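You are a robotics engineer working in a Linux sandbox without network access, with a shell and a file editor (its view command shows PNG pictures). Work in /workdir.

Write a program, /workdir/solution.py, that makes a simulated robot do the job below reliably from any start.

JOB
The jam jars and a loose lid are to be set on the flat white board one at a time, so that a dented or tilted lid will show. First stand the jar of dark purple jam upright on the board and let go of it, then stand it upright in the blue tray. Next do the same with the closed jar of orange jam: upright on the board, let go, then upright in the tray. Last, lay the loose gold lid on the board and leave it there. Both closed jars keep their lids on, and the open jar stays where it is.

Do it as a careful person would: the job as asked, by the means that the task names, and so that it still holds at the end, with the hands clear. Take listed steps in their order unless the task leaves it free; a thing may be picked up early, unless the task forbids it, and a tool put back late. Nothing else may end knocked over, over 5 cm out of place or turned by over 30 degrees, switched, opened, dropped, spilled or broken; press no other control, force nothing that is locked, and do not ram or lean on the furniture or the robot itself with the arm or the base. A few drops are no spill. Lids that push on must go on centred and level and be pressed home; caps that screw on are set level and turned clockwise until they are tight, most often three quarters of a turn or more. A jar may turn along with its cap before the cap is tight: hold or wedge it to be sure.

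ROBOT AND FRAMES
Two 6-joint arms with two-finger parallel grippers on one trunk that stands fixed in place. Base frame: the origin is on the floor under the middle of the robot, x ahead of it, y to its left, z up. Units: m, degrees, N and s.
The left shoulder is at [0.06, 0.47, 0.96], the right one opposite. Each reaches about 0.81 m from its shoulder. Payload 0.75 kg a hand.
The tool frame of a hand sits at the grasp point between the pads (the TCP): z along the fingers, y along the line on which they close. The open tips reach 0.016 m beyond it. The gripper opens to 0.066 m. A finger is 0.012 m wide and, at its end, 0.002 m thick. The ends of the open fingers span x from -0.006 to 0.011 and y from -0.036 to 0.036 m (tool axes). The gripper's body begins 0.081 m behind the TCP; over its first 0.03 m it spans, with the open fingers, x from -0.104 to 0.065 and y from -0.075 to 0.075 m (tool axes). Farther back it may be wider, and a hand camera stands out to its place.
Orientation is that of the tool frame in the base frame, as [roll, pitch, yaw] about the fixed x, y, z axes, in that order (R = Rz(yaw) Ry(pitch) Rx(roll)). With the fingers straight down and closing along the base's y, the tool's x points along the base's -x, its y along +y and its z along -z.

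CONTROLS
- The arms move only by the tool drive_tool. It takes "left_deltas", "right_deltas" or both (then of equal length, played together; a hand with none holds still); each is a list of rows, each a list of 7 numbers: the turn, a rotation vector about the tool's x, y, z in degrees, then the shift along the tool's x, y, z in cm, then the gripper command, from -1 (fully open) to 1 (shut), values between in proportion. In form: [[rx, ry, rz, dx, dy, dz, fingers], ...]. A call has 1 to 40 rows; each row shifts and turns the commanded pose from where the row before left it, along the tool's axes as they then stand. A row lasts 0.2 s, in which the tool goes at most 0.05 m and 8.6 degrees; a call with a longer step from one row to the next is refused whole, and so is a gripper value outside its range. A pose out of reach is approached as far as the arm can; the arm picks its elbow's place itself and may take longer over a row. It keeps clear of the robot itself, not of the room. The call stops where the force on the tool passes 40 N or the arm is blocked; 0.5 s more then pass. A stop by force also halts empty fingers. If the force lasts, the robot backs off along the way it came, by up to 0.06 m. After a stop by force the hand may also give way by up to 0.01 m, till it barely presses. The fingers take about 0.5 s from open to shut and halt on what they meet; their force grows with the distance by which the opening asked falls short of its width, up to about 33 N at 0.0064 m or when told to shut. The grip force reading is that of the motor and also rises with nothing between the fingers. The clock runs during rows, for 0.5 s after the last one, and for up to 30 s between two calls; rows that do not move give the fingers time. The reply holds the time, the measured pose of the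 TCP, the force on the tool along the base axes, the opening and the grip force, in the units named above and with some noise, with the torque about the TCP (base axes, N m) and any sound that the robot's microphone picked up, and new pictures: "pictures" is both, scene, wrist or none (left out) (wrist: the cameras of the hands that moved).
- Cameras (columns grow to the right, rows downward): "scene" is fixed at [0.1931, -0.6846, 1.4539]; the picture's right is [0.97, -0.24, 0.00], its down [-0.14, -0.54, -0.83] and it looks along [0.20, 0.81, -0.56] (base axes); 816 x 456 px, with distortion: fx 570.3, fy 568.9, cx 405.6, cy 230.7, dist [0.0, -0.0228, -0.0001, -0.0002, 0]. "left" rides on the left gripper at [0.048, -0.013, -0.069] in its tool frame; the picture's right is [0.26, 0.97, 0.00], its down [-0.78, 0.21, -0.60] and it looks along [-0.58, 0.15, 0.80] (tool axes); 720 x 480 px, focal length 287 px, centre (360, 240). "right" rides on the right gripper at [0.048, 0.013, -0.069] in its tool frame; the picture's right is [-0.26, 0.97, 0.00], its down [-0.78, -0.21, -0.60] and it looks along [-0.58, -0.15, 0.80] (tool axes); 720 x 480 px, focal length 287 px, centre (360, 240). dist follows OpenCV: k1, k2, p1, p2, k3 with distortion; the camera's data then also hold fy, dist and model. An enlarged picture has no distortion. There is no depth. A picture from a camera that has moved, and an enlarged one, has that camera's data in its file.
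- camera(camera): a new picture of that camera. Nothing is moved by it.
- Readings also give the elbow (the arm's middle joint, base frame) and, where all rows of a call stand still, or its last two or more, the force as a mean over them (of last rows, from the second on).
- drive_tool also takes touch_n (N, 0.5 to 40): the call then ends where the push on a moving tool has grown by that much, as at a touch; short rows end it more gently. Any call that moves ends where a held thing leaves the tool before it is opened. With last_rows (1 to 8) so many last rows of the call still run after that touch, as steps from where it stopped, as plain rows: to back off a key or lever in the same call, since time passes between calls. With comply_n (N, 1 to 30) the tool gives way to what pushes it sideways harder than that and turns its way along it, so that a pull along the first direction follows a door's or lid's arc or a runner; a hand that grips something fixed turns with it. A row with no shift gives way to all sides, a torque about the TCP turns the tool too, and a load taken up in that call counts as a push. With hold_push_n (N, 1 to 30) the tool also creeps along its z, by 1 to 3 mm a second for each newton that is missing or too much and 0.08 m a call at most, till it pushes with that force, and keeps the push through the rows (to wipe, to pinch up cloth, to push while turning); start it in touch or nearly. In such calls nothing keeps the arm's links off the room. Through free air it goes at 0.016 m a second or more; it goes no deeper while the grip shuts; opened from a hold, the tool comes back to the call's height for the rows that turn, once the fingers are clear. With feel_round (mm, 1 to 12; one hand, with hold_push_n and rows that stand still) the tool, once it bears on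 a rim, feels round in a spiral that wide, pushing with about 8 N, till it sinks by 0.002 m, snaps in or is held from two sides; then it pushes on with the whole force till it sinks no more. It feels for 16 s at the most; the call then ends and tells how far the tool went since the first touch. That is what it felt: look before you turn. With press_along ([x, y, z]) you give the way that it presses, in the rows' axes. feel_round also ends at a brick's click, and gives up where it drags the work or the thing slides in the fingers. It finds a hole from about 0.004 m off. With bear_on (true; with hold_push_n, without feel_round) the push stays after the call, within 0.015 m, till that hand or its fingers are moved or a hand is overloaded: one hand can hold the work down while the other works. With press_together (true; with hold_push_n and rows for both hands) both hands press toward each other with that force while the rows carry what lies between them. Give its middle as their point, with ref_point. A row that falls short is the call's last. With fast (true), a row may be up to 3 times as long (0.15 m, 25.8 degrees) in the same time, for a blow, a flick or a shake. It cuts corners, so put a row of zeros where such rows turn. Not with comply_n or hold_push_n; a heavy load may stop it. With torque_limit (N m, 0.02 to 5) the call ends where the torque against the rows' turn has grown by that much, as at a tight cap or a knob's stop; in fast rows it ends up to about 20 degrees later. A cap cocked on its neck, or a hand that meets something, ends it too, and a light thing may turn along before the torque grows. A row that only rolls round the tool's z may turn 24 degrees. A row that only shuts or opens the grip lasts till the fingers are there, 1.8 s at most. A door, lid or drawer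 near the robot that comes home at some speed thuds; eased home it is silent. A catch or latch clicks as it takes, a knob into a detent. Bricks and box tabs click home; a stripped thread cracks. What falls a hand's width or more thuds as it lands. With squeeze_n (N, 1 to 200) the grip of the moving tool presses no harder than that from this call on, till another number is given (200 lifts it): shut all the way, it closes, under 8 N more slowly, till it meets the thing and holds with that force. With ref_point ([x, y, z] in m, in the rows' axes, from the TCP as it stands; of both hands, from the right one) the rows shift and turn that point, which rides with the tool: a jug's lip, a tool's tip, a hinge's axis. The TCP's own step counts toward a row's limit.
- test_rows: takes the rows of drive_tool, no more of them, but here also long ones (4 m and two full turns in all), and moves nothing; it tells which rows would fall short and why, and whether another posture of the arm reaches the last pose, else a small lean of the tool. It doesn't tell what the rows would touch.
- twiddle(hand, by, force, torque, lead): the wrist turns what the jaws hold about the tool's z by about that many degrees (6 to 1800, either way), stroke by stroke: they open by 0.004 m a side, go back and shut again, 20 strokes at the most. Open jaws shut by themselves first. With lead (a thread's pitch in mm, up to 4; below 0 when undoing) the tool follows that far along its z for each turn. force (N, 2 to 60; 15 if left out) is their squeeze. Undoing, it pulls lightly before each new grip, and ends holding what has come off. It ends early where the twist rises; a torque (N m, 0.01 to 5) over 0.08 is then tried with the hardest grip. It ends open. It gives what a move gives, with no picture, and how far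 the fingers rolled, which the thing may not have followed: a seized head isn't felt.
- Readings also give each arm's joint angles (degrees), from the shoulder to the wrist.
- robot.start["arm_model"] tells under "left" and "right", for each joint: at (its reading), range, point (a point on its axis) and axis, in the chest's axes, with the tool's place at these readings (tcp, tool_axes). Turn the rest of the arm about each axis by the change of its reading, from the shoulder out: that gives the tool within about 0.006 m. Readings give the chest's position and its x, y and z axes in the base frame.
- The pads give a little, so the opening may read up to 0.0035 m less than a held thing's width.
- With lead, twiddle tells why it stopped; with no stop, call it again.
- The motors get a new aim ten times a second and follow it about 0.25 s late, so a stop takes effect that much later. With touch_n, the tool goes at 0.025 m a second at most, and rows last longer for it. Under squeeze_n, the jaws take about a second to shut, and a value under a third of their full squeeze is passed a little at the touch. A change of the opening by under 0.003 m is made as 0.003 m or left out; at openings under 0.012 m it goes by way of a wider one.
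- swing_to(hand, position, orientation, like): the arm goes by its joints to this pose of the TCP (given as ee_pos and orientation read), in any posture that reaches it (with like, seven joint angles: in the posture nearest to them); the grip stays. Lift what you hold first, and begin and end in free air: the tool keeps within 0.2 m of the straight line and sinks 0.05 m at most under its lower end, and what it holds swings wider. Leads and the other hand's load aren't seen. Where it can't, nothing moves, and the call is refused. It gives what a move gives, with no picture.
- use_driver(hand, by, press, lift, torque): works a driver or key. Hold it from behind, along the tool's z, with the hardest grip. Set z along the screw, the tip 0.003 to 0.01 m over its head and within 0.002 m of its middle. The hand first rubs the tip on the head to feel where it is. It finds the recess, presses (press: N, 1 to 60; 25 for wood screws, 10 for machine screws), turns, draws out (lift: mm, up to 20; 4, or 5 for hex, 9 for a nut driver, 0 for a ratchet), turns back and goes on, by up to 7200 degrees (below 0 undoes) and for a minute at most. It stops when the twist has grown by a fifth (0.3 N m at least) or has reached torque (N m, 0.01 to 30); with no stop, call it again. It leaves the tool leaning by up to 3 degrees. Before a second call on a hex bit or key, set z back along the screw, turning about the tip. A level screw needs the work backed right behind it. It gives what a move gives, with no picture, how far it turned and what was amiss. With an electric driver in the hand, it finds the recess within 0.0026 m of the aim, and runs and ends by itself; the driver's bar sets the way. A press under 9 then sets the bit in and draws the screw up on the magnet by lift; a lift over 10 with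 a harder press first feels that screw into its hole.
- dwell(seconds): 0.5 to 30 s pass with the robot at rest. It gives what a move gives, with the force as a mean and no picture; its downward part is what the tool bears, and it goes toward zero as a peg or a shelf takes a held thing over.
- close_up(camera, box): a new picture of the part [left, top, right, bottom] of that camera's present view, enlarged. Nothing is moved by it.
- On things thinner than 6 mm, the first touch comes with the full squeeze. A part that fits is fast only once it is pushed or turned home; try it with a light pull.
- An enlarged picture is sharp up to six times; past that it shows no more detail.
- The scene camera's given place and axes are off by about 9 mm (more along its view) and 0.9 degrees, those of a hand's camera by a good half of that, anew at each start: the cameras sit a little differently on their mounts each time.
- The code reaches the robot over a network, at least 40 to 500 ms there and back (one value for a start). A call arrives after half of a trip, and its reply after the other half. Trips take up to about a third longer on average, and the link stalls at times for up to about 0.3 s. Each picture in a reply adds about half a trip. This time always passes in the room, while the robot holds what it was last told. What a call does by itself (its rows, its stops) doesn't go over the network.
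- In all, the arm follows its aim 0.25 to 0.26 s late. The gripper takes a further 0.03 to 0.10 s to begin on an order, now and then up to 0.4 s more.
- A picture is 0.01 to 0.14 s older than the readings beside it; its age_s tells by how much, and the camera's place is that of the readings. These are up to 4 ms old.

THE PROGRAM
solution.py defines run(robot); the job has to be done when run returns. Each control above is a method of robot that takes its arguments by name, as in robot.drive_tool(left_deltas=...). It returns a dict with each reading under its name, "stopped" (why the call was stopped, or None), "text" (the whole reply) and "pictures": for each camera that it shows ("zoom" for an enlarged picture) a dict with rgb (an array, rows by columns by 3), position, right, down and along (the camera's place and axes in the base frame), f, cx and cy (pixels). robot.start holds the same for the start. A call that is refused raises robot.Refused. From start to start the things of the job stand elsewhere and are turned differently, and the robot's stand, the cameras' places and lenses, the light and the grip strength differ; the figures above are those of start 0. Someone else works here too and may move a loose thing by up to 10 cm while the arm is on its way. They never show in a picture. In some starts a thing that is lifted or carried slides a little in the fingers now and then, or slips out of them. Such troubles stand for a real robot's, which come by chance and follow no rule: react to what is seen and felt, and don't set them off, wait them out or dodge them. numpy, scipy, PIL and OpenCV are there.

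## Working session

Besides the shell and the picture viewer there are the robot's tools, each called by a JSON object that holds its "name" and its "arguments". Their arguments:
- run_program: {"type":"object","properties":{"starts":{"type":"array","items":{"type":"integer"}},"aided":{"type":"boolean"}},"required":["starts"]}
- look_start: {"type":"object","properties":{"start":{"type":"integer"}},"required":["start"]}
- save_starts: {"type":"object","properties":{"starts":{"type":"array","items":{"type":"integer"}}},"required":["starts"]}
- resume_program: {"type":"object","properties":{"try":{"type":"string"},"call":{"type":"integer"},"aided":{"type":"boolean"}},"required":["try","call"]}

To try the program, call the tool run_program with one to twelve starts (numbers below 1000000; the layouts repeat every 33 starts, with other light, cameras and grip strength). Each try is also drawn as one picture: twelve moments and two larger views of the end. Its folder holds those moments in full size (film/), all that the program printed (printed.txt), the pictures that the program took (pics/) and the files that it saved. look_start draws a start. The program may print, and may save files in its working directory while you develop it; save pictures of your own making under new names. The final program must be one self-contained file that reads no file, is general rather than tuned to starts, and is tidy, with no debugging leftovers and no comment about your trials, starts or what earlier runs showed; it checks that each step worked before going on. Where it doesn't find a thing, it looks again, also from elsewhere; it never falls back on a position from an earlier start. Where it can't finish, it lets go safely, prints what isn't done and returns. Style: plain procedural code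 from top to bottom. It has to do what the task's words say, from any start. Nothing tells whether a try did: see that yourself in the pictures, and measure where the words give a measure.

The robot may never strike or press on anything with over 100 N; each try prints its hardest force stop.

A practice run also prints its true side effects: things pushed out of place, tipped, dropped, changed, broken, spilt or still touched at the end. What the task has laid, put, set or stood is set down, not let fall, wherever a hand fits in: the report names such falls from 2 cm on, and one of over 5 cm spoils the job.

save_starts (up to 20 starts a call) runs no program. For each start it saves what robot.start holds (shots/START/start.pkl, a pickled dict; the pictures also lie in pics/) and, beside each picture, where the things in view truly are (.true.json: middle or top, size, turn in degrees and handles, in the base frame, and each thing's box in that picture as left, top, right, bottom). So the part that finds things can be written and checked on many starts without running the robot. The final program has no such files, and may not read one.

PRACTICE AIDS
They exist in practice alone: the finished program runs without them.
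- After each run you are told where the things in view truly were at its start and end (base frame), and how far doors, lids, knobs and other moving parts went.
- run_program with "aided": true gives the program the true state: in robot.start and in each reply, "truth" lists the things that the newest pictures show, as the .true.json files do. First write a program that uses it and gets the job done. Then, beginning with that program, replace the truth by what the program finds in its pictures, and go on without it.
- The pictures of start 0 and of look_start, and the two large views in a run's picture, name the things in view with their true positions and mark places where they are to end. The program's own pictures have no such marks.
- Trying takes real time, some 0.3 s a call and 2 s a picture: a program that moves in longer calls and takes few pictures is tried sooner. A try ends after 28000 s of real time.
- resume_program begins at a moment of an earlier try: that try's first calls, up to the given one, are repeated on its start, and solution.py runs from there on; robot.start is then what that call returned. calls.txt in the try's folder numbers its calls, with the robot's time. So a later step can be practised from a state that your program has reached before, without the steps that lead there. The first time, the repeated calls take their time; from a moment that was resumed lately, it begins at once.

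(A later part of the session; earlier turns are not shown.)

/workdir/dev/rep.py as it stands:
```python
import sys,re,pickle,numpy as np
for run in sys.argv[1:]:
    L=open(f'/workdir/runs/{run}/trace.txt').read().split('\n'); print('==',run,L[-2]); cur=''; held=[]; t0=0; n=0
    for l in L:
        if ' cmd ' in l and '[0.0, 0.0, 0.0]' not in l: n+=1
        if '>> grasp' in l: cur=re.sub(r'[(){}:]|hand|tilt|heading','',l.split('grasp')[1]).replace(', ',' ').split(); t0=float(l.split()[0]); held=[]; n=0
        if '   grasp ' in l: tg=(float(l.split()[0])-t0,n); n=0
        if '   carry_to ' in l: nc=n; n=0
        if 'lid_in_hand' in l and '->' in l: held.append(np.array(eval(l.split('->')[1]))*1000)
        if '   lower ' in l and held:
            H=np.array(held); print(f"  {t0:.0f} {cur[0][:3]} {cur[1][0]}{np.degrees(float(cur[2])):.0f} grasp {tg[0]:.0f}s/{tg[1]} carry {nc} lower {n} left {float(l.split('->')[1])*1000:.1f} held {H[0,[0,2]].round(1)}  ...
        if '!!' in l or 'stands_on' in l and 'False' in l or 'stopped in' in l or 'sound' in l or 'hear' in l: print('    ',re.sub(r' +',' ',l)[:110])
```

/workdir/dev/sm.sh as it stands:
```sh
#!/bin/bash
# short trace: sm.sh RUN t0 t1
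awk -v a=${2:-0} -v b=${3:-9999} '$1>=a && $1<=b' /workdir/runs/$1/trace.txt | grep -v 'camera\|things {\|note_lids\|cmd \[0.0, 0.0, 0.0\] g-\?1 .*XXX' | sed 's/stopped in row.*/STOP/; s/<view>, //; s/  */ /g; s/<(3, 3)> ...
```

{"name": "run_program", "arguments": {"starts": [35,68,51,84,38,41,42,43,45,46,48,52], "aided": true}}

```text
start 35: the program ran to its end; ended at 534 s after 379 calls; force stops 0; side effects: none; picture: runs/012_start35/film.png
truly, at the start (base frame, m): blueberry jam jar middle [0.44, 0.231, 0.891], turned 73.0 degrees; melamine offcut middle [0.445, 0.1, 0.847], turned -175.0 degrees; hardware kit tray middle [0.673, 0.052, 0.859], turned -9.0 degrees; apricot jam jar middle [0.43, -0.086, 0.891], turned 95.0 degrees; lid middle [0.44, -0.22, 0.847], turned 90.0 degrees; lid middle [0.43, -0.086, 0.939], turned 94.0 degrees; fan heater middle [0.58, 0.65, 0.965], turned -90.0 degrees; fan heater heat dial middle [0.58, 0.585, 1.073], turned to 0.0 degrees (shut 0.0, open 120.0); apricot jam jar middle [0.557, -0.225, 0.891], turned 146.0 degrees; lid middle [0.44, 0.231, 0.939], turned 73.0 degrees
truly, at the end (base frame, m): blueberry jam jar middle [0.645, 0.135, 0.895], turned 62.0 degrees; melamine offcut middle [0.445, 0.1, 0.847], turned -175.0 degrees; hardware kit tray middle [0.673, 0.052, 0.859], turned -9.0 degrees; apricot jam jar middle [0.627, 0.036, 0.895], turned 94.0 degrees; lid middle [0.448, 0.102, 0.862], turned 125.0 degrees; apricot jam jar middle [0.557, -0.225, 0.891], turned 146.0 degrees
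truly, parts that move: fan heater heat dial turns from 0 (shut) to 120 (open) degrees: 0 at the start, 0 to 0 on the way, 0 at the end; cutlery unit top drawer slides from 0 (shut) to 400 (open) mm: 0 at the start, 0 to 0 on the way, 0 at the end; vanity unit right door turns from 0 (shut) to 100 (open) degrees: 0 at the start, 0 to 0 on the way, 0 at the end; vanity unit left door turns from 0 (shut) to 100 (open) degrees: 0 at the start, 0 to 0 on the way, 0 at the end
Done.

start 68: the program ran to its end; ended at 609 s after 429 calls; force stops 1, the hardest at 40 N; side effects: none; picture: runs/012_start68/film.png
truly, at the start (base frame, m): blueberry jam jar middle [0.44, 0.231, 0.891], turned 73.0 degrees; melamine offcut middle [0.445, 0.1, 0.847], turned -175.0 degrees; hardware kit tray middle [0.673, 0.052, 0.859], turned -9.0 degrees; apricot jam jar middle [0.43, -0.086, 0.891], turned 95.0 degrees; lid middle [0.44, -0.22, 0.847], turned 90.0 degrees; lid middle [0.43, -0.086, 0.939], turned 95.0 degrees; lid middle [0.44, 0.231, 0.939], turned 73.0 degrees; apricot jam jar middle [0.557, -0.225, 0.891], turned 146.0 degrees
truly, at the end (base frame, m): blueberry jam jar middle [0.642, 0.132, 0.895], turned 64.0 degrees; melamine offcut middle [0.446, 0.1, 0.847], turned -175.0 degrees; hardware kit tray middle [0.673, 0.052, 0.859], turned -9.0 degrees; apricot jam jar middle [0.626, 0.032, 0.895], turned 70.0 degrees; lid middle [0.448, 0.102, 0.862], turned 125.0 degrees; apricot jam jar middle [0.557, -0.225, 0.891], turned 146.0 degrees
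truly, parts that move: fan heater heat dial turns from 0 (shut) to 120 (open) degrees: 0 at the start, 0 to 0 on the way, 0 at the end; cutlery unit top drawer slides from 0 (shut) to 400 (open) mm: 0 at the start, 0 to 0 on the way, 0 at the end; vanity unit right door turns from 0 (shut) to 100 (open) degrees: 0 at the start, 0 to 0 on the way, 0 at the end; vanity unit left door turns from 0 (shut) to 100 (open) degrees: 0 at the start, 0 to 0 on the way, 0 at the end
Done.

start 51: the program ran to its end; ended at 389 s after 375 calls; force stops 0; side effects: none; picture: runs/012_start51/film.png
truly, at the start (base frame, m): blueberry jam jar middle [0.495, 0.28, 0.891], turned -51.0 degrees; melamine offcut middle [0.387, 0.107, 0.847], turned -42.0 degrees; hardware kit tray middle [0.656, 0.056, 0.859], turned 174.0 degrees; apricot jam jar middle [0.465, -0.098, 0.891], turned 165.0 degrees; lid middle [0.44, -0.22, 0.847], turned 90.0 degrees; lid middle [0.495, 0.28, 0.939], turned -51.0 degrees; lid middle [0.465, -0.098, 0.939], turned 165.0 degrees; apricot jam jar middle [0.603, -0.238, 0.891], turned -115.0 degrees; fan heater heat dial middle [0.58, 0.585, 1.073], turned to 0.0 degrees (shut 0.0, open 120.0)
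truly, at the end (base frame, m): blueberry jam jar middle [0.626, 0.135, 0.895], turned -70.0 degrees; melamine offcut middle [0.387, 0.107, 0.847], turned -41.0 degrees; hardware kit tray middle [0.656, 0.056, 0.859], turned 174.0 degrees; apricot jam jar middle [0.609, 0.009, 0.895], turned 152.0 degrees; lid middle [0.387, 0.112, 0.862], turned 106.0 degrees; fan heater heat dial middle [0.58, 0.585, 1.073], turned to 0.0 degrees (shut 0.0, open 120.0)
truly, parts that move: fan heater heat dial turns from 0 (shut) to 120 (open) degrees: 0 at the start, 0 to 0 on the way, 0 at the end; cutlery unit top drawer slides from 0 (shut) to 400 (open) mm: 0 at the start, 0 to 0 on the way, 0 at the end; vanity unit right door turns from 0 (shut) to 100 (open) degrees: 0 at the start, 0 to 0 on the way, 0 at the end; vanity unit left door turns from 0 (shut) to 100 (open) degrees: 0 at the start, 0 to 0 on the way, 0 at the end
Done.

start 84: the program ran to its end; ended at 474 s after 469 calls; force stops 1, the hardest at 40 N; side effects: none; picture: runs/012_start84/film.png
truly, at the start (base frame, m): blueberry jam jar middle [0.495, 0.28, 0.891], turned -51.0 degrees; melamine offcut middle [0.387, 0.107, 0.847], turned -42.0 degrees; hardware kit tray middle [0.656, 0.056, 0.859], turned 174.0 degrees; apricot jam jar middle [0.465, -0.098, 0.891], turned 165.0 degrees; lid middle [0.44, -0.22, 0.847], turned 90.0 degrees; lid middle [0.465, -0.098, 0.939], turned 165.0 degrees; fan heater heat dial middle [0.58, 0.585, 1.073], turned to 0.0 degrees (shut 0.0, open 120.0); fan heater middle [0.58, 0.65, 0.965], turned -90.0 degrees; apricot jam jar middle [0.603, -0.238, 0.891], turned -115.0 degrees; lid middle [0.495, 0.28, 0.939], turned -51.0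 degrees
truly, at the end (base frame, m): blueberry jam jar middle [0.624, 0.134, 0.895], turned -70.0 degrees; melamine offcut middle [0.387, 0.107, 0.847], turned -42.0 degrees; hardware kit tray middle [0.656, 0.056, 0.859], turned 174.0 degrees; apricot jam jar middle [0.607, 0.008, 0.895], turned 177.0 degrees; lid middle [0.381, 0.115, 0.862], turned 130.0 degrees; fan heater heat dial middle [0.58, 0.585, 1.073], turned to 0.0 degrees (shut 0.0, open 120.0)
truly, parts that move: fan heater heat dial turns from 0 (shut) to 120 (open) degrees: 0 at the start, 0 to 0 on the way, 0 at the end; cutlery unit top drawer slides from 0 (shut) to 400 (open) mm: 0 at the start, 0 to 0 on the way, 0 at the end; vanity unit right door turns from 0 (shut) to 100 (open) degrees: 0 at the start, 0 to 0 on the way, 0 at the end; vanity unit left door turns from 0 (shut) to 100 (open) degrees: 0 at the start, 0 to 0 on the way, 0 at the end
Done.

start 38: the program ran to its end; ended at 419 s after 399 calls; force stops 0; side effects: none; picture: runs/012_start38/film.png
truly, at the start (base frame, m): blueberry jam jar middle [0.299, 0.086, 0.891], turned 0.0 degrees; melamine offcut middle [0.298, -0.029, 0.847], turned 175.0 degrees; hardware kit tray middle [0.551, -0.003, 0.859], turned -135.0 degrees; apricot jam jar middle [0.31, -0.145, 0.891], turned 20.0 degrees; lid middle [0.34, -0.27, 0.847], turned 90.0 degrees; lid middle [0.31, -0.145, 0.939], turned 20.0 degrees; lid middle [0.299, 0.086, 0.939], turned 0.0 degrees; apricot jam jar middle [0.46, -0.294, 0.891], turned 134.0 degrees
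truly, at the end (base frame, m): blueberry jam jar middle [0.554, -0.07, 0.895], turned -17.0 degrees; melamine offcut middle [0.298, -0.029, 0.847], turned 175.0 degrees; hardware kit tray middle [0.551, -0.003, 0.859], turned -135.0 degrees; apricot jam jar middle [0.463, 0.016, 0.895], turned 46.0 degrees; lid middle [0.299, -0.025, 0.862], turned 116.0 degrees; fan heater heat dial middle [0.48, 0.535, 1.073], turned to 0.0 degrees (shut 0.0, open 120.0); apricot jam jar middle [0.46, -0.294, 0.891], turned 134.0 degrees; lid middle [0.463, 0.016, 0.943], turned 46.0 degrees; fan heater middle [0.48, 0.6, 0.965], turned -90.0 degrees; lid middle [0.554, -0.07, 0.943], turned -17.0 degrees
truly, parts that move: fan heater heat dial turns from 0 (shut) to 120 (open) degrees: 0 at the start, 0 to 0 on the way, 0 at the end; cutlery unit top drawer slides from 0 (shut) to 400 (open) mm: 0 at the start, 0 to 0 on the way, 0 at the end; vanity unit right door turns from 0 (shut) to 100 (open) degrees: 0 at the start, 0 to 0 on the way, 0 at the end; vanity unit left door turns from 0 (shut) to 100 (open) degrees: 0 at the start, 0 to 0 on the way, 0 at the end
Trying again: the left hand did not line up with the purple lid
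Done.

start 41: the program ran to its end; ended at 490 s after 468 calls; force stops 0; side effects: none; picture: runs/012_start41/film.png
truly, at the start (base frame, m): blueberry jam jar middle [0.349, 0.16, 0.891], turned -104.0 degrees; melamine offcut middle [0.292, -0.009, 0.847], turned 18.0 degrees; hardware kit tray middle [0.54, 0.06, 0.859], turned 165.0 degrees; apricot jam jar middle [0.303, -0.157, 0.891], turned -129.0 degrees; lid middle [0.34, -0.27, 0.847], turned 90.0 degrees; lid middle [0.303, -0.157, 0.939], turned -129.0 degrees; lid middle [0.349, 0.16, 0.939], turned -104.0 degrees; apricot jam jar middle [0.447, -0.288, 0.891], turned 35.0 degrees
truly, at the end (base frame, m): blueberry jam jar middle [0.517, 0.146, 0.895], turned -90.0 degrees; melamine offcut middle [0.292, -0.008, 0.847], turned 18.0 degrees; hardware kit tray middle [0.54, 0.06, 0.859], turned 165.0 degrees; apricot jam jar middle [0.475, 0.002, 0.895], turned 176.0 degrees; lid middle [0.29, -0.007, 0.862], turned 117.0 degrees; apricot jam jar middle [0.447, -0.288, 0.891], turned 35.0 degrees; lid middle [0.517, 0.146, 0.943], turned -90.0 degrees; lid middle [0.475, 0.002, 0.943], turned 176.0 degrees; fan heater middle [0.48, 0.6, 0.965], turned -90.0 degrees
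truly, parts that move: fan heater heat dial turns from 0 (shut) to 120 (open) degrees: 0 at the start, 0 to 0 on the way, 0 at the end; vanity unit right door turns from 0 (shut) to 100 (open) degrees: 0 at the start, 0 to 0 on the way, 0 at the end; cutlery unit top drawer slides from 0 (shut) to 400 (open) mm: 0 at the start, 0 to 0 on the way, 0 at the end; vanity unit left door turns from 0 (shut) to 100 (open) degrees: 0 at the start, 0 to 0 on the way, 0 at the end
Trying again: the left hand lost what it held
Done.

start 42: the program ran to its end; ended at 577 s after 493 calls; force stops 0; side effects: jam jar tipped; picture: runs/012_start42/film.png
truly, at the start (base frame, m): blueberry jam jar middle [0.354, 0.237, 0.891], turned 101.0 degrees; melamine offcut middle [0.339, 0.056, 0.847], turned 144.0 degrees; hardware kit tray middle [0.617, 0.038, 0.859], turned 50.0 degrees; apricot jam jar middle [0.361, -0.084, 0.891], turned -26.0 degrees; lid middle [0.39, -0.22, 0.847], turned 90.0 degrees; lid middle [0.354, 0.237, 0.939], turned 101.0 degrees; lid middle [0.361, -0.084, 0.939], turned -26.0 degrees; apricot jam jar middle [0.481, -0.278, 0.891], turned 67.0 degrees
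truly, at the end (base frame, m): blueberry jam jar middle [0.593, 0.119, 0.895], turned 104.0 degrees; melamine offcut middle [0.339, 0.056, 0.847], turned 144.0 degrees; hardware kit tray middle [0.617, 0.038, 0.859], turned 50.0 degrees; lid middle [0.39, -0.22, 0.847], turned 90.0 degrees; apricot jam jar middle [0.481, -0.278, 0.891], turned 67.0 degrees; fan heater heat dial middle [0.53, 0.585, 1.073], turned to 0.0 degrees (shut 0.0, open 120.0); lid middle [0.593, 0.119, 0.943], turned 104.0 degrees
truly, parts that move: fan heater heat dial turns from 0 (shut) to 120 (open) degrees: 0 at the start, 0 to 0 on the way, 0 at the end
Trying again: the left hand lost what it held
Trying again: the right hand lost what it held
Trying again: the orange lid was not found
Trying again: the orange lid was not found
Stopped: the orange lid was not found
Not done: [('orange', 'board'), ('orange', 'tray'), ('loose', 'board')]

start 43: the program ran to its end; ended at 464 s after 384 calls; force stops 0; side effects: none; picture: runs/012_start43/film.png
truly, at the start (base frame, m): blueberry jam jar middle [0.428, 0.269, 0.891], turned 75.0 degrees; melamine offcut middle [0.308, 0.059, 0.847], turned 63.0 degrees; hardware kit tray middle [0.548, 0.016, 0.859], turned 24.0 degrees; apricot jam jar middle [0.318, -0.106, 0.891], turned 105.0 degrees; lid middle [0.34, -0.22, 0.847], turned 90.0 degrees; lid middle [0.318, -0.106, 0.939], turned 105.0 degrees; lid middle [0.428, 0.269, 0.939], turned 75.0 degrees; apricot jam jar middle [0.578, -0.269, 0.891], turned 85.0 degrees
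truly, at the end (base frame, m): blueberry jam jar middle [0.539, 0.095, 0.895], turned 65.0 degrees; melamine offcut middle [0.308, 0.059, 0.847], turned 63.0 degrees; hardware kit tray middle [0.548, 0.016, 0.859], turned 24.0 degrees; apricot jam jar middle [0.539, -0.073, 0.895], turned 91.0 degrees; lid middle [0.311, 0.061, 0.862], turned 114.0 degrees; fan heater heat dial middle [0.48, 0.585, 1.073], turned to 0.0 degrees (shut 0.0, open 120.0); lid middle [0.539, 0.095, 0.943], turned 65.0 degrees; lid middle [0.539, -0.073, 0.943], turned 91.0 degrees; apricot jam jar middle [0.578, -0.269, 0.891], turned 85.0 degrees
truly, parts that move: fan heater heat dial turns from 0 (shut) to 120 (open) degrees: 0 at the start, 0 to 0 on the way, 0 at the end; cutlery unit top drawer slides from 0 (shut) to 400 (open) mm: 0 at the start, 0 to 0 on the way, 0 at the end; vanity unit right door turns from 0 (shut) to 100 (open) degrees: 0 at the start, 0 to 0 on the way, -0 at the end; vanity unit left door turns from 0 (shut) to 100 (open) degrees: 0 at the start, 0 to 0 on the way, 0 at the end
Done.

start 45: the program ran to its end; ended at 404 s after 396 calls; force stops 0; side effects: none; picture: runs/012_start45/film.png
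truly, at the start (base frame, m): blueberry jam jar middle [0.407, 0.303, 0.891], turned -101.0 degrees; melamine offcut middle [0.344, 0.158, 0.847], turned 163.0 degrees; hardware kit tray middle [0.669, 0.13, 0.859], turned -125.0 degrees; apricot jam jar middle [0.378, 0.021, 0.891], turned 116.0 degrees; lid middle [0.39, -0.12, 0.847], turned 90.0 degrees; lid middle [0.378, 0.021, 0.939], turned 116.0 degrees; lid middle [0.407, 0.303, 0.939], turned -101.0 degrees; apricot jam jar middle [0.485, -0.149, 0.891], turned 170.0 degrees
truly, at the end (base frame, m): blueberry jam jar middle [0.636, 0.215, 0.895], turned -100.0 degrees; melamine offcut middle [0.344, 0.158, 0.847], turned 163.0 degrees; hardware kit tray middle [0.669, 0.13, 0.859], turned -125.0 degrees; apricot jam jar middle [0.581, 0.133, 0.895], turned 155.0 degrees; lid middle [0.347, 0.159, 0.862], turned 93.0 degrees; apricot jam jar middle [0.485, -0.149, 0.891], turned 170.0 degrees; cleaning sponge middle [0.46, -0.47, 0.856]; lid middle [0.581, 0.133, 0.943], turned 155.0 degrees
truly, parts that move: fan heater heat dial turns from 0 (shut) to 120 (open) degrees: 0 at the start, 0 to 0 on the way, 0 at the end; vanity unit right door turns from 0 (shut) to 100 (open) degrees: 0 at the start, 0 to 0 on the way, 0 at the end; cutlery unit top drawer slides from 0 (shut) to 400 (open) mm: 0 at the start, 0 to 0 on the way, 0 at the end; vanity unit left door turns from 0 (shut) to 100 (open) degrees: 0 at the start, 0 to 0 on the way, 0 at the end
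Trying again: the left hand lost what it held
Done.

start 46: the program ran to its end; ended at 400 s after 413 calls; force stops 0; side effects: none; picture: runs/012_start46/film.png
truly, at the start (base frame, m): blueberry jam jar middle [0.317, 0.253, 0.891], turned 84.0 degrees; melamine offcut middle [0.339, 0.089, 0.847], turned 130.0 degrees; hardware kit tray middle [0.608, 0.154, 0.859], turned 44.0 degrees; apricot jam jar middle [0.359, -0.061, 0.891], turned -6.0 degrees; lid middle [0.39, -0.17, 0.847], turned 90.0 degrees; lid middle [0.317, 0.253, 0.939], turned 84.0 degrees; lid middle [0.359, -0.061, 0.939], turned -6.0 degrees; apricot jam jar middle [0.589, -0.207, 0.891], turned -9.0 degrees; fan heater heat dial middle [0.53, 0.635, 1.073], turned to 0.0 degrees (shut 0.0, open 120.0)
truly, at the end (base frame, m): blueberry jam jar middle [0.59, 0.239, 0.895], turned 103.0 degrees; melamine offcut middle [0.339, 0.089, 0.847], turned 130.0 degrees; hardware kit tray middle [0.608, 0.154, 0.859], turned 44.0 degrees; apricot jam jar middle [0.573, 0.114, 0.895], turned 31.0 degrees; lid middle [0.342, 0.09, 0.862], turned 112.0 degrees; lid middle [0.59, 0.24, 0.943], turned 103.0 degrees; lid middle [0.573, 0.114, 0.943], turned 31.0 degrees; fan heater heat dial middle [0.53, 0.635, 1.073], turned to 0.0 degrees (shut 0.0, open 120.0); cleaning sponge middle [0.46, -0.52, 0.856]
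truly, parts that move: fan heater heat dial turns from 0 (shut) to 120 (open) degrees: 0 at the start, 0 to 0 on the way, 0 at the end; cutlery unit top drawer slides from 0 (shut) to 400 (open) mm: 0 at the start, 0 to 0 on the way, 0 at the end; vanity unit right door turns from 0 (shut) to 100 (open) degrees: 0 at the start, 0 to 0 on the way, 0 at the end; vanity unit left door turns from 0 (shut) to 100 (open) degrees: 0 at the start, 0 to 0 on the way, 0 at the end
Trying again: the right hand lost what it held
Done.

start 48: the program ran to its end; ended at 380 s after 376 calls; force stops 0; side effects: none; picture: runs/012_start48/film.png
truly, at the start (base frame, m): blueberry jam jar middle [0.269, 0.249, 0.891], turned -18.0 degrees; melamine offcut middle [0.32, 0.098, 0.847], turned 100.0 degrees; hardware kit tray middle [0.562, 0.095, 0.859], turned 114.0 degrees; apricot jam jar middle [0.306, -0.047, 0.891], turned 90.0 degrees; lid middle [0.34, -0.17, 0.847], turned 90.0 degrees; lid middle [0.306, -0.047, 0.939], turned 89.0 degrees; lid middle [0.269, 0.249, 0.939], turned -18.0 degrees; apricot jam jar middle [0.563, -0.223, 0.891], turned 177.0 degrees; fan heater heat dial middle [0.48, 0.635, 1.073], turned to 0.0 degrees (shut 0.0, open 120.0)
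truly, at the end (base frame, m): blueberry jam jar middle [0.569, 0.15, 0.895], turned -5.0 degrees; melamine offcut middle [0.32, 0.097, 0.847], turned 100.0 degrees; hardware kit tray middle [0.562, 0.095, 0.859], turned 114.0 degrees; apricot jam jar middle [0.494, 0.064, 0.895], turned 111.0 degrees; lid middle [0.32, 0.097, 0.862], turned 109.0 degrees; lid middle [0.494, 0.064, 0.943], turned 111.0 degrees; lid middle [0.569, 0.15, 0.943], turned -5.0 degrees; fan heater heat dial middle [0.48, 0.635, 1.073], turned to 0.0 degrees (shut 0.0, open 120.0); cleaning sponge middle [0.41, -0.52, 0.856]; apricot jam jar middle [0.563, -0.223, 0.891], turned 177.0 degrees
truly, parts that move: fan heater heat dial turns from 0 (shut) to 120 (open) degrees: 0 at the start, 0 to 0 on the way, 0 at the end; cutlery unit top drawer slides from 0 (shut) to 400 (open) mm: 0 at the start, 0 to 0 on the way, 0 at the end; vanity unit right door turns from 0 (shut) to 100 (open) degrees: 0 at the start, 0 to 0 on the way, -0 at the end; vanity unit left door turns from 0 (shut) to 100 (open) degrees: 0 at the start, 0 to 0 on the way, -0 at the end
Done.

start 52: the program ran to its end; ended at 375 s after 369 calls; force stops 0; side effects: none; picture: runs/012_start52/film.png
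truly, at the start (base frame, m): blueberry jam jar middle [0.505, 0.277, 0.891], turned -130.0 degrees; melamine offcut middle [0.331, 0.089, 0.847], turned 115.0 degrees; hardware kit tray middle [0.57, 0.08, 0.859], turned 90.0 degrees; apricot jam jar middle [0.395, -0.083, 0.891], turned 103.0 degrees; lid middle [0.39, -0.17, 0.847], turned 90.0 degrees; lid middle [0.395, -0.083, 0.939], turned 103.0 degrees; lid middle [0.505, 0.277, 0.939], turned -130.0 degrees; apricot jam jar middle [0.635, -0.184, 0.891], turned 39.0 degrees
truly, at the end (base frame, m): blueberry jam jar middle [0.573, 0.127, 0.895], turned -138.0 degrees; melamine offcut middle [0.331, 0.089, 0.847], turned 115.0 degrees; hardware kit tray middle [0.57, 0.08, 0.859], turned 90.0 degrees; apricot jam jar middle [0.497, 0.032, 0.895], turned 126.0 degrees; lid middle [0.33, 0.09, 0.862], turned 112.0 degrees; lid middle [0.573, 0.127, 0.943], turned -138.0 degrees; lid middle [0.497, 0.032, 0.943], turned 126.0 degrees; fan heater heat dial middle [0.53, 0.635, 1.073], turned to 0.0 degrees (shut 0.0, open 120.0); cleaning sponge middle [0.46, -0.52, 0.856]
truly, parts that move: fan heater heat dial turns from 0 (shut) to 120 (open) degrees: 0 at the start, 0 to 0 on the way, 0 at the end; cutlery unit top drawer slides from 0 (shut) to 400 (open) mm: 0 at the start, 0 to 0 on the way, 0 at the end; vanity unit right door turns from 0 (shut) to 100 (open) degrees: 0 at the start, 0 to 0 on the way, 0 at the end; vanity unit left door turns from 0 (shut) to 100 (open) degrees: 0 at the start, 0 to 0 on the way, 0 at the end
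Done.
```

```bash
cd /workdir; python3 dev/rep.py 012_start42 012_start41 012_start45 012_start46 012_start38 | cut -c1-150; grep -n "lost what" -B14 -A8 runs/012_start42/trace.txt | grep -v "camera\|things {\|goal_in_view\|cmd \[0.0, 0.0, 0.0\]" | sed 's/  */ /g; s/, /,/g' | cut -c1-250 | tail -22
```

```text
== 012_start42 577.3 cpu 91
     100.7 #84 l cmd [-8.9, -49.1, 4.1] g1 at [0.3505, 0.1855, 0.9814] F [0.1, -1.5, -0.1] q [-6, 118, -1, 38] gap 
     100.7 !! carry_to Trouble('the left hand lost what it held')
     100.7 !! deliver Trouble('the left hand lost what it held')
  106 pur l28 grasp 16s/7 carry 5 lower 7 left 0.2 held [3.9 4. ] drift [-0.4  0.8] max 0.8
  152 pur l44 grasp 19s/10 carry 8 lower 10 left 1.5 held [3.9 1.2] drift [-2.2  3.7] max 5.6
     237.0 #236 r cmd [-13.1, 67.4, -2.7] g1 at [0.3517, 0.0086, 0.9762] F [-4.5, -6.3, -3.7] q [19, 89, 0, 34] gap
     237.0 !! carry_to Trouble('the right hand lost what it held')
     237.0 !! deliver Trouble('the right hand lost what it held')
     241.2 #239 r cmd [-28.4, -45.4, 17.0] g-1 at [0.3256, -0.0338, 1.0265] F [7.9, 14.4, 3.0] q [7, 96, 1, 39] gap
     350.2 !! search Trouble('the orange lid was not found')
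     461.2 !! search Trouble('the orange lid was not found')
     572.3 !! search Trouble('the orange lid was not found')
     572.3 !! transfer Trouble('the orange lid was not found')
== 012_start41 489.7 cpu 68
  79 pur l28 grasp 16s/7 carry 6 lower 8 left -0.7 held [5.8 3. ] drift [-0.2  0.4] max 0.6
  129 pur l32 grasp 17s/8 carry 8 lower 10 left 1.2 held [3.4 6.3] drift [ 1.1 -0.8] max 1.1
  191 ora r28 grasp 19s/8 carry 5 lower 6 left 0.5 held [3.8 3.7] drift [-0.3  1. ] max 1.0
     269.9 #260 l cmd [13.8, 2.4, 16.3] g1 at [0.3434, -0.0136, 1.005] F [3.1, -3.3, 1.6] q [14, 94, -1, 25] gap 0.
     269.9 !! carry_to Trouble('the left hand lost what it held')
     269.9 !! deliver Trouble('the left hand lost what it held')
121:100.7 !! deliver Trouble('the left hand lost what it held')
122-100.7 >> recover (,purple,{hand:left,tilt:0.4887,heading:-0.6617,goal:board,near:None})
123-100.7 recover -> False
125-100.7 TRUTH blu [0.354,0.188,0.891] t0 ; mel [0.339,0.056,0.847] t0 ; har [0.617,0.038,0.859] t0 ; apr [0.361,-0.084,0.891] t0 ; lid [0.39,-0.22,0.847] t0 ; lid [0.354,0.188,0.939] t0 ; lid [0.361,-0.084,0.939] t0 ; apr [0.481,-0.278,0.891] t1
126-100.7 >> let_go (,left)
128-103.4 #86 l cmd [1.0,-1.5,39.0] g-1 at [0.3511,0.1855,1.0085] F [1.8,0.6,-9.5] q [-8,114,-1,44] gap 0.0656 0.1 
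129-104.8 #87 l cmd [-40.0,37.5,15.6] g-1 at [0.3145,0.2205,1.0325] F [9.3,-8.4,1.7] q [-19,120,-1,48] gap 0.0656 0.1 
--
402-231.1 nearest_lid (<view>,[0.3666,-0.0786,0.9717],0.0250) -> {centre:[0.3657,-0.0806,0.9714],axis:[-0.0072,-0.021,0.9998],fit:0.8472,seen:0.8472,kind:orange}
403-231.1 lid_in_hand (,right,orange,0.6981) -> [0.0026,-0.0,0.0051]
406-233.2 #232 r cmd [-8.1,31.8,-17.2] g1 at [0.3603,-0.0616,0.9723] F [-9.2,-12.6,-7.1] q [10,103,0,30] gap 0.0591 15.5 
409-234.0 nearest_lid (<view>,[0.3596,-0.0485,0.9723],0.0250) -> {centre:[0.3581,-0.0507,0.9723],axis:[-0.005,-0.0042,1.0],fit:0.8611,seen:0.8611,kind:orange}
410-234.0 lid_in_hand (,right,orange,0.6981) -> [0.0028,-0.0,0.0046]
413-237.0 #236 r cmd [-13.1,67.4,-2.7] g1 at [0.3517,0.0086,0.9762] F [-4.5,-6.3,-3.7] q [19,89,0,34] gap 0.0562 0.1 stopped in row 6 (right hand): the held thing left the tool; the commanded pose is now the measured one 
414:237.0 !! carry_to Trouble('the right hand lost what it held')
415:237.0 !! deliver Trouble('the right hand lost what it held')
416-237.0 >> recover (,orange,{hand:right,tilt:0.6981,heading:0.9547,goal:board,near:None})
417-237.0 recover -> False
419-237.0 TRUTH blu [0.593,0.119,0.895] t0 ; mel [0.339,0.056,0.847] t0 ; har [0.617,0.038,0.859] t0 ; apr [0.348,-0.003,0.907] t4 ; lid [0.39,-0.22,0.847] t0 ; lid [0.346,-0.005,0.955] t4 ; lid [0.593,0.119,0.943] t0 ; apr [0.481,-0.278,0.891] t1
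420-237.0 >> let_go (,right)
422-239.8 #238 r cmd [0.9,1.7,41.7] g-1 at [0.353,0.0093,1.0031] F [0.4,0.8,-8.4] q [18,85,0,40] gap 0.0659 0.0 
423-241.2 #239 r cmd [-28.4,-45.4,17.0] g-1 at [0.3256,-0.0338,1.0265] F [7.9,14.4,3.0] q [7,96,1,39] gap 0.0659 0.0 ['heard: thud,thud']Traceback (most recent call last):
  File "/workdir/dev/rep.py", line 11, in <module>
    H=np.array(held); print(f"  {t0:.0f} {cur[0][:3]} {cur[1][0]}{np.degrees(float(cur[2])):.0f} grasp {tg[0]:.0f}s/{tg[1]} carry {nc} lower {n} left {float(l.split('->')[1])*1000:.1f} held {H[0,[0,2]].round(1)} drift {(H[-1]-H[0])[[0,2]].round(1)} max {np.abs(H-H[0]).max():.1f}")
                                                                             ~~~~~^^^^^^^^
ValueError: could not convert string to float: '[0.4026'
```

View /workdir/runs/012_start42/film.png

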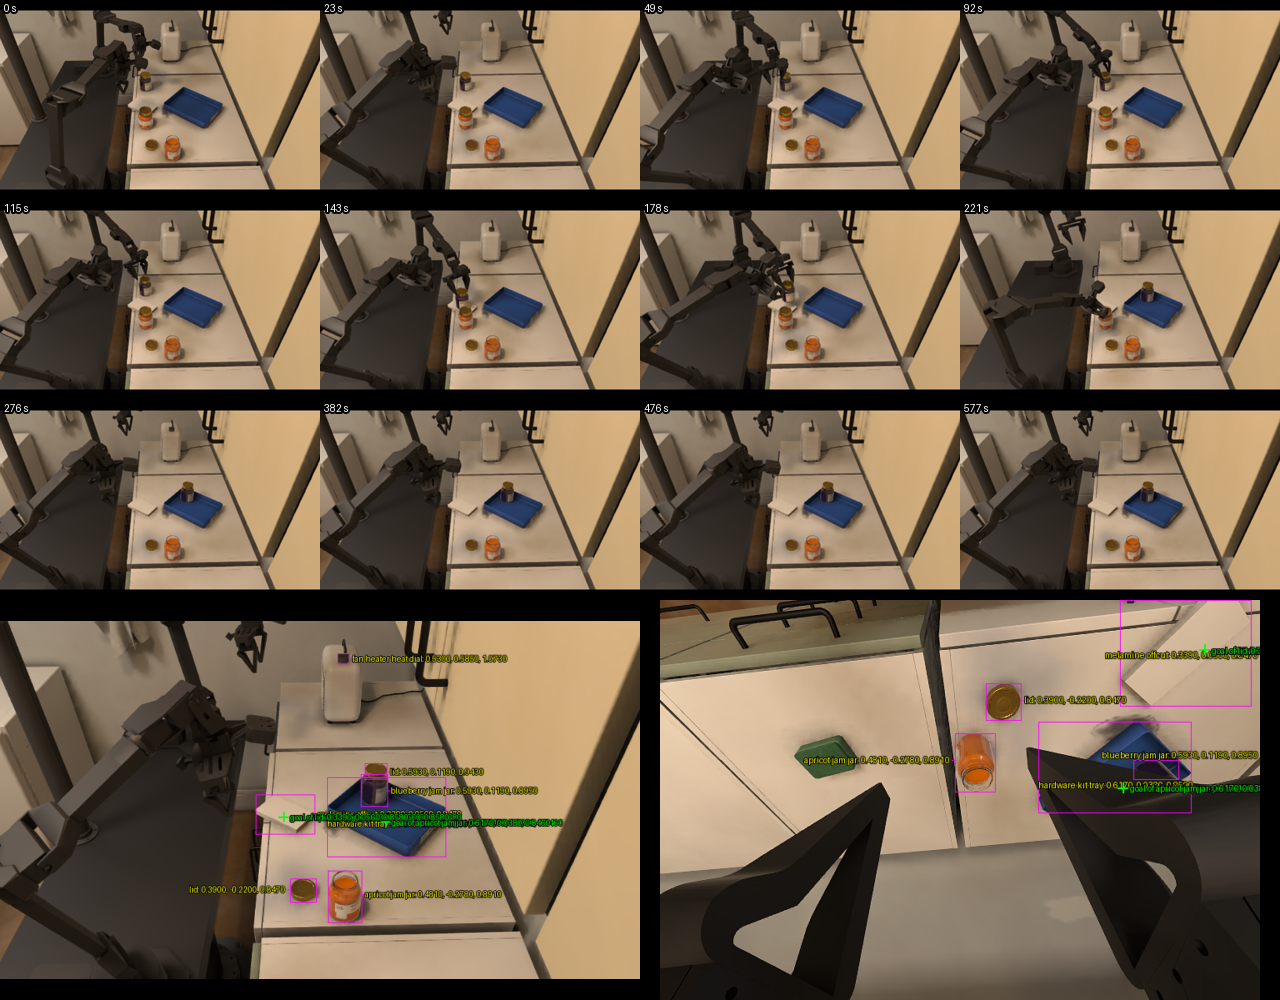

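```bash
cd /workdir && sed -i "s/if '>> grasp' in l:/if '>> grasp_fallen' in l: cur=['FALLEN','x','0']; t0=float(l.split()[0]); held=[]; n=0; tg=(0,0)\n        elif '>> grasp' in l:/" dev/rep.py && python3 dev/rep.py 012_start41 012_start45 012_start46 012_start38 012_start68 012_start84 | grep -v "!! deliver" | cut -c1-130; W=210 dev/sm.sh 012_start41 269 380 | grep -v "cmd \[0.0,0.0,0.0\]\|goal_in_view\|>> let_go\|let_go ->" | sed 's/mel \[[^;]*; //; s/har \[[^;]*; //; s/blu \[[^;]*; //; s/<(480,720,6)>,//' | head -64
```

```text
== 012_start41 489.7 cpu 68
  79 pur l28 grasp 16s/7 carry 6 lower 8 left -0.7 held [5.8 3. ] drift [-0.2  0.4] max 0.6
  129 pur l32 grasp 17s/8 carry 8 lower 10 left 1.2 held [3.4 6.3] drift [ 1.1 -0.8] max 1.1
  191 ora r28 grasp 19s/8 carry 5 lower 6 left 0.5 held [3.8 3.7] drift [-0.3  1. ] max 1.0
     269.9 #260 l cmd [13.8, 2.4, 16.3] g1 at [0.3434, -0.0136, 1.005] F [3.1, -3.3, 1.6] q [14, 94, -1, 25] gap 0.
     269.9 !! carry_to Trouble('the left hand lost what it held')
  284 FAL x0 grasp 0s/0 carry 17 lower 8 left 1.4 held [4.  5.4] drift [ 0.9 -0.6] max 0.9
     341.6 stands_on (, right, orange, tray) -> False
  347 ora r44 grasp 16s/6 carry 4 lower 14 left 0.1 held [1.9 4.7] drift [0.  0.5] max 0.5
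  401 loo r28 grasp 24s/11 carry 7 lower 6 left 2.1 held [ 6.9 13.4] drift [ 0.1 -0.4] max 1.0
== 012_start45 403.7 cpu 67
  81 pur l28 grasp 18s/8 carry 5 lower 9 left -0.0 held [4.5 4.1] drift [-0.9  0.5] max 0.9
  129 pur l44 grasp 15s/7 carry 6 lower 10 left 0.3 held [1.3 5.8] drift [ 1.1 -1.4] max 1.7
  183 ora l32 grasp 18s/8 carry 5 lower 8 left 0.0 held [3.9 5.3] drift [ 0.5 -0.4] max 0.9
     259.4 #251 l cmd [46.0, -1.1, -13.7] g1 at [0.3824, 0.1541, 0.9836] F [10.2, -8.8, 4.9] q [-3, 120, -8, 18] ga
     259.4 !! carry_to Trouble('the left hand lost what it held')
  264 ora l44 grasp 14s/5 carry 6 lower 10 left 1.1 held [2.5 4.8] drift [ 0.5 -0.4] max 1.0
  318 loo l40 grasp 19s/9 carry 8 lower 7 left 0.0 held [ 5.2 12.8] drift [-1.   1.2] max 1.6
== 012_start46 400.3 cpu 68
  77 pur l28 grasp 16s/8 carry 5 lower 7 left 1.0 held [4.7 3.1] drift [-0.3 -0.2] max 0.7
  120 pur l32 grasp 25s/14 carry 9 lower 12 left 2.4 held [2.  7.2] drift [ 0.5 -1.1] max 1.1
     210.6 #216 r cmd [0.0, 1.2, 14.3] g1 at [0.3539, -0.0543, 0.9894] F [-3.5, -7.7, -3.5] q [6, 108, -4, 20] gap 
     210.6 !! carry_to Trouble('the right hand lost what it held')
  220 ora l44 grasp 17s/7 carry 5 lower 10 left -0.5 held [0.8 4.1] drift [ 0.5 -0.5] max 0.9
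  273 ora l44 grasp 14s/7 carry 6 lower 13 left 2.8 held [1.7 3.9] drift [0.2 0.8] max 1.8
  331 loo r32 grasp 17s/8 carry 6 lower 7 left -0.7 held [ 6.5 12.2] drift [-0.2  0.6] max 1.4
== 012_start38 418.6 cpu 60
  80 pur l28 grasp 22s/9 carry 5 lower 9 left 0.9 held [4.4 6.1] drift [ 0.2 -1.2] max 1.2
     165.9 !! grasp Trouble('the left hand did not line up with the purple lid')
  175 pur r44 grasp 20s/10 carry 7 lower 12 left 0.3 held [0.9 5.7] drift [ 0.6 -0.8] max 1.1
  240 ora r28 grasp 19s/8 carry 5 lower 8 left 0.9 held [4.2 2.6] drift [0.  0.2] max 0.5
  292 ora l40 grasp 16s/5 carry 5 lower 10 left 0.2 held [0.7 7.2] drift [ 0.6 -1. ] max 2.0
  348 loo r28 grasp 16s/5 carry 5 lower 7 left 0.3 held [ 6.  12.6] drift [0.4 0.4] max 0.5
== 012_start68 609.0 cpu 65
  98 pur l28 grasp 24s/8 carry 5 lower 6 left 1.2 held [4.7 3.7] drift [-0.1 -0.3] max 0.6
  163 pur l56 grasp 22s/6 carry 7 lower 9 left 2.2 held [-1.   7.2] drift [ 0.2 -0.8] max 1.5
  242 ora r56 grasp 27s/9 carry 6 lower 10 left 2.7 held [-1.7  7.4] drift [-0.5 -0.5] max 0.5
  329 ora l64 grasp 25s/8 carry 5 lower 11 left 0.6 held [-1.1 10.5] drift [0.2 0.2] max 0.8
     403.4 stands_on (, left, orange, tray) -> False
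     462.1 #323 l cmd [-2.4, -1.1, 6.0] g1 at [0.6153, 0.0389, 0.9506] F [0.7, 0.5, -1.6] q [43, 67, -61, 16] gap 0
  403 ora l64 grasp 44s/14 carry 8 lower 10 left 0.4 held [-1.7 11.5] drift [-0.4  0.2] max 0.6
  498 loo r44 grasp 31s/9 carry 7 lower 6 left 1.7 held [ 4.6 13.8] drift [-0.4  1.4] max 1.4
== 012_start84 474.1 cpu 76
  82 pur l28 grasp 16s/8 carry 3 lower 9 left -0.1 held [2.9 3.5] drift [0.7 1.1] max 1.1
  158 pur l48 grasp 18s/9 carry 6 lower 14 left 1.7 held [-0.1  6. ] drift [ 0.6 -0.6] max 0.6
  222 ora r56 grasp 37s/20 carry 7 lower 7 left 0.5 held [-4.1 10.4] drift [-0.5 -0.1] max 0.8
     349.5 #347 l cmd [-2.0, 1.2, 0.6] g1 at [0.5884, 0.0014, 0.9874] F [2.9, -2.9, -1.8] q [40, 64, -53, 18] gap 0
  300 ora l64 grasp 26s/11 carry 14 lower 12 left 2.3 held [-6.7  6. ] drift [3.  2.4] max 4.0
  384 loo r36 grasp 19s/9 carry 4 lower 6 left 1.7 held [ 4.6 12.7] drift [-0.1  0.6] max 1.3
269.9 #260 l cmd [13.8,2.4,16.3] g1 at [0.3434,-0.0136,1.005] F [3.1,-3.3,1.6] q [14,94,-1,25] gap 0.0568 0.2 STOP
269.9 !! carry_to Trouble('the left hand lost what it held')
269.9 !! deliver Trouble('the left hand lost what it held')
269.9 >> recover (,orange,{hand:left,tilt:0.7679,heading:-1.0377,goal:tray,near:None})
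269.9 recover -> False
269.9 TRUTH apr [0.374,-0.097,0.875] t90 ; lid [0.34,-0.27,0.847] t0 ; lid [0.392,-0.141,0.876] t90 ; lid [0.517,0.146,0.943
271.1 >> search (,orange)
271.1 fit_jar ([0.3724,-0.0724,0.9351],[0.4924,-0.4132,0.766]) -> None
271.1 fit_jar ([0.396,-0.1158,0.9103],[0.4532,-0.7849,0.4226]) -> None
271.1 fit_jar ([0.3926,-0.1882,0.8747],[0.1736,-0.9848,0.0]) -> None
271.1 fit_jar ([0.3685,-0.1236,0.9102],[0.1574,-0.8925,0.4226]) -> None
271.1 fit_jar ([0.2325,-0.2263,0.869],[0.9397,0.0,-0.342]) -> None
271.1 fit_jar ([0.2325,-0.2263,0.869],[0.1632,-0.9254,-0.342]) -> None
271.1 find_jar (<(480,720,6)>) -> None
271.1 spot_in (,orange) -> None
271.1 find_jar (<(480,720,6)>) -> None
271.1 spot_in (,orange) -> None
275.1 #264 l cmd [0.6,-1.3,49.7] g-1 at [0.3435,-0.0146,1.0389] F [0.5,-0.4,-9.1] q [13,89,-1,32] gap 0.066 0.1 
277.8 #265 l cmd [-138.6,217.1,224.6] g-1 at [0.2604,0.2961,1.1881] F [1.0,-2.2,-7.2] q [-20,86,-6,103] gap 0.066 0.0 
278.6 #266 l cmd [20.7,-7.7,-5.7] g-1 at [0.2756,0.2915,1.1886] F [-7.1,7.1,-11.8] q [-17,83,-8,104] gap 0.066 0.1 
280.2 #267 r cmd [-113.9,-53.5,0.1] g-1 at [0.2011,-0.241,1.1561] F [7.4,6.7,8.1] q [-37,110,2,72] gap 0.066 0.2 
281.1 fit_jar ([0.3797,-0.1444,0.8688],[0.4698,-0.8138,-0.342]) -> {centre:[0.3989,-0.1359,0.8676],axis:[0.4026,-0.915,-0.0246],score:0.4302,jam:0.2418}
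281.1 fit_jar ([0.3756,-0.1472,0.8747],[0.1736,-0.9848,0.0]) -> {centre:[0.3988,-0.1363,0.8683],axis:[0.4191,-0.9074,-0.0322],score:0.4245,jam:0.2415}
281.1 fit_jar ([0.4126,-0.1279,0.8749],[0.766,-0.6428,0.0]) -> {centre:[0.3992,-0.1355,0.8676],axis:[0.4046,-0.9141,-0.0261],score:0.4300,jam:0.2420}
281.1 fit_jar ([0.4125,-0.128,0.875],[0.5,-0.866,0.0]) -> {centre:[0.3987,-0.1358,0.8676],axis:[0.402,-0.9152,-0.0294],score:0.4288,jam:0.2412}
281.1 fit_jar ([0.2482,-0.0798,0.8689],[0.1632,0.9254,-0.342]) -> None
281.1 fit_jar ([0.2481,-0.0799,0.869],[0.4698,0.8138,-0.342]) -> None
281.1 find_jar (<(480,720,6)>) -> {centre:[0.3989,-0.1359,0.8676],axis:[0.4026,-0.915,-0.0246],score:0.4302,jam:0.2418}
281.1 spot_in (,orange) -> [0.4026,-0.915,-0.0246]
281.1 search -> [0.4026,-0.915,-0.0246]
281.1 TRUTH apr [0.374,-0.097,0.875] t90 ; lid [0.34,-0.27,0.847] t0 ; lid [0.392,-0.141,0.876] t90 ; lid [0.517,0.146,0.943
281.1 plan_transfer (,orange,[0.3787,-0.0901,0.991],None,[0.3787,-0.0901,0.991],(left)) -> {hand:left,tilt:0.9774,heading:-1.0534,goal:None,near:[0.3787,-0.0901,0.991]}
281.1 plan_transfer (,orange,[0.3787,-0.0901,0.991],None,[0.3787,-0.0901,0.991],(right)) -> {hand:right,tilt:0.4887,heading:0.8727,goal:None,near:[0.3787,-0.0901,0.991]}
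281.1 >> watch_goal (,{hand:right,tilt:0.4887,heading:0.8727,goal:None,near:[0.3787,-0.0901,0.991],axes:})
284.0 watch_goal -> None
284.0 plan_righting (,orange,[0.4026,-0.915,-0.0246]) -> {hand:right,tilt:0.4887,heading:0.8727,goal:None,near:[0.3787,-0.0901,0.991],axes:}
284.0 >> grasp_fallen (,orange,[0.4026,-0.915,-0.0246],{hand:right,tilt:0.4887,heading:0.8727,goal:None,near:[0.3787,-0.0901,0.991],axes:})
286.8 #272 r cmd [150.8,136.0,-141.3] g-1 at [0.4,-0.1746,1.0307] F [-14.9,-8.2,-7.7] q [13,81,18,80] gap 0.066 0.1 
287.8 #273 r cmd [1.9,-6.8,17.0] g-1 at [0.4038,-0.1789,1.0399] F [-8.7,-3.6,-7.9] q [13,80,22,82] gap 0.066 0.0 
289.0 #274 r cmd [-2.1,-0.2,-75.8] g-1 at [0.4021,-0.1792,0.9775] F [3.0,-0.2,6.4] q [14,91,24,70] gap 0.066 0.0 
289.8 fit_jar ([0.3989,-0.1359,0.8676],[0.4026,-0.915,-0.0246]) -> {centre:[0.3944,-0.1364,0.877],axis:[0.4157,-0.9094,-0.0103],score:0.5266,jam:0.1314}
292.3 #277 r cmd [-8.8,20.4,-46.3] g-1 at [0.3954,-0.159,0.9308] F [2.9,0.9,6.9] q [18,94,25,62] gap 0.066 0.1 
293.1 fit_jar ([0.3944,-0.1364,0.877],[0.4157,-0.9094,-0.0103]) -> {centre:[0.395,-0.1373,0.8772],axis:[0.4103,-0.9119,-0.0063],score:0.4900,jam:0.0941}
295.2 #280 r cmd [-1.6,8.6,-28.6] g-1 at [0.393,-0.15,0.9013] F [3.8,0.7,6.4] q [21,96,26,58] gap 0.066 0.0 
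296.0 #281 r cmd [3.7,-0.2,4.4] g-1 at [0.3927,-0.1499,0.9008] F [-1.5,-1.0,3.4] q [21,96,26,58] gap 0.066 0.0 
296.9 fit_jar ([0.395,-0.1373,0.8772],[0.4103,-0.9119,-0.0063]) -> {centre:[0.3956,-0.138,0.8774],axis:[0.4168,-0.909,0.0043],score:0.4478,jam:0.0595}
298.3 #284 r cmd [3.3,-0.1,5.5] g-1 at [0.3953,-0.1489,0.9039] F [-13.9,-7.2,-1.7] q [21,95,26,59] gap 0.066 0.1 
299.1 fit_jar ([0.3956,-0.138,0.8774],[0.4103,-0.9119,-0.0063]) -> {centre:[0.3953,-0.1379,0.8775],axis:[0.4073,-0.9132,-0.0092],score:0.4502,jam:0.0603}
301.1 #287 r cmd [-6.8,4.6,-25.7] g-1 at [0.3934,-0.1441,0.8847] F [0.9,-0.9,5.4] q [23,96,26,56] gap 0.066 0.1 
302.0 #288 r cmd [1.2,0.1,6.5] g-1 at [0.3937,-0.1447,0.8832] F [8.0,4.2,2.0] q [23,96,26,56] gap 0.066 0.1 
302.8 fit_jar ([0.3953,-0.1379,0.8775],[0.4103,-0.9119,-0.0063]) -> {centre:[0.3965,-0.1375,0.8776],axis:[0.4212,-0.9069,0.0111],score:0.4174,jam:0.0408}
304.2 #291 r cmd [3.8,2.2,8.9] g-1 at [0.3943,-0.143,0.8864] F [-7.5,-4.3,-4.0] q [23,95,26,56] gap 0.066 0.1 
305.0 fit_jar ([0.3965,-0.1375,0.8776],[0.4103,-0.9119,-0.0063]) -> {centre:[0.3964,-0.138,0.8775],axis:[0.4214,-0.9069,-0.0066],score:0.4253,jam:0.0430}
307.4 grasp_fallen -> None
307.4 >> swing_upright (,orange,{hand:right,tilt:0.4887,heading:0.8727,goal:None,near:[0.3763,-0.0922,0.991],axes:})
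308.6 #295 r cmd [1.9,-1.6,27.5] g1 at [0.3918,-0.1462,0.8995] F [-0.7,1.5,-13.9] q [22,94,25,59] gap 0.0603 19.8 
309.4 #296 r cmd [2.8,1.9,12.4] g1 at [0.3958,-0.1458,0.9103] F [-1.2,1.8,-14.4] q [21,94,25,60] gap 0.0603 19.3 
313.9 #297 r cmd [-21.0,48.4,89.4] g1 at [0.3753,-0.1004,0.9962] F [0.5,0.6,-15.8] q [18,80,21,72] gap 0.0598 17.9 
316.7 #298 r cmd [-1.4,0.1,-1.3] g1 at [0.375,-0.0997,1.0001] F [15.5,15.4,-3.2] q [8,97,4,47] gap 0.0598 17.0 
317.9 #299 r cmd [5.1,0.4,-14.8] g1 at [0.3767,-0.1017,1.0023] F [-11.3,-14.3,-10.2] q [8,95,2,50] gap 0.0596 17.8 
319.0 nearest_lid ([0.3761,-0.0914,0.9979],0.0250) -> {centre:[0.3746,-0.0924,0.9985],axis:[-0.0648,-0.1982,0.978],fit:0.9306,seen:0.9306,kind:orange}
320.6 nearest_lid ([0.3757,-0.0911,0.9983],0.0250) -> {centre:[0.375,-0.0918,0.9983],axis:[-0.0112,-0.1188,0.9929],fit:0.9028,seen:0.9028,kind:orange}
322.3 swing_upright -> None
322.3 >> deliver (,orange,{hand:right,tilt:0.4887,heading:0.8727,goal:None,near:[0.3763,-0.0922,0.991],axes:})
```

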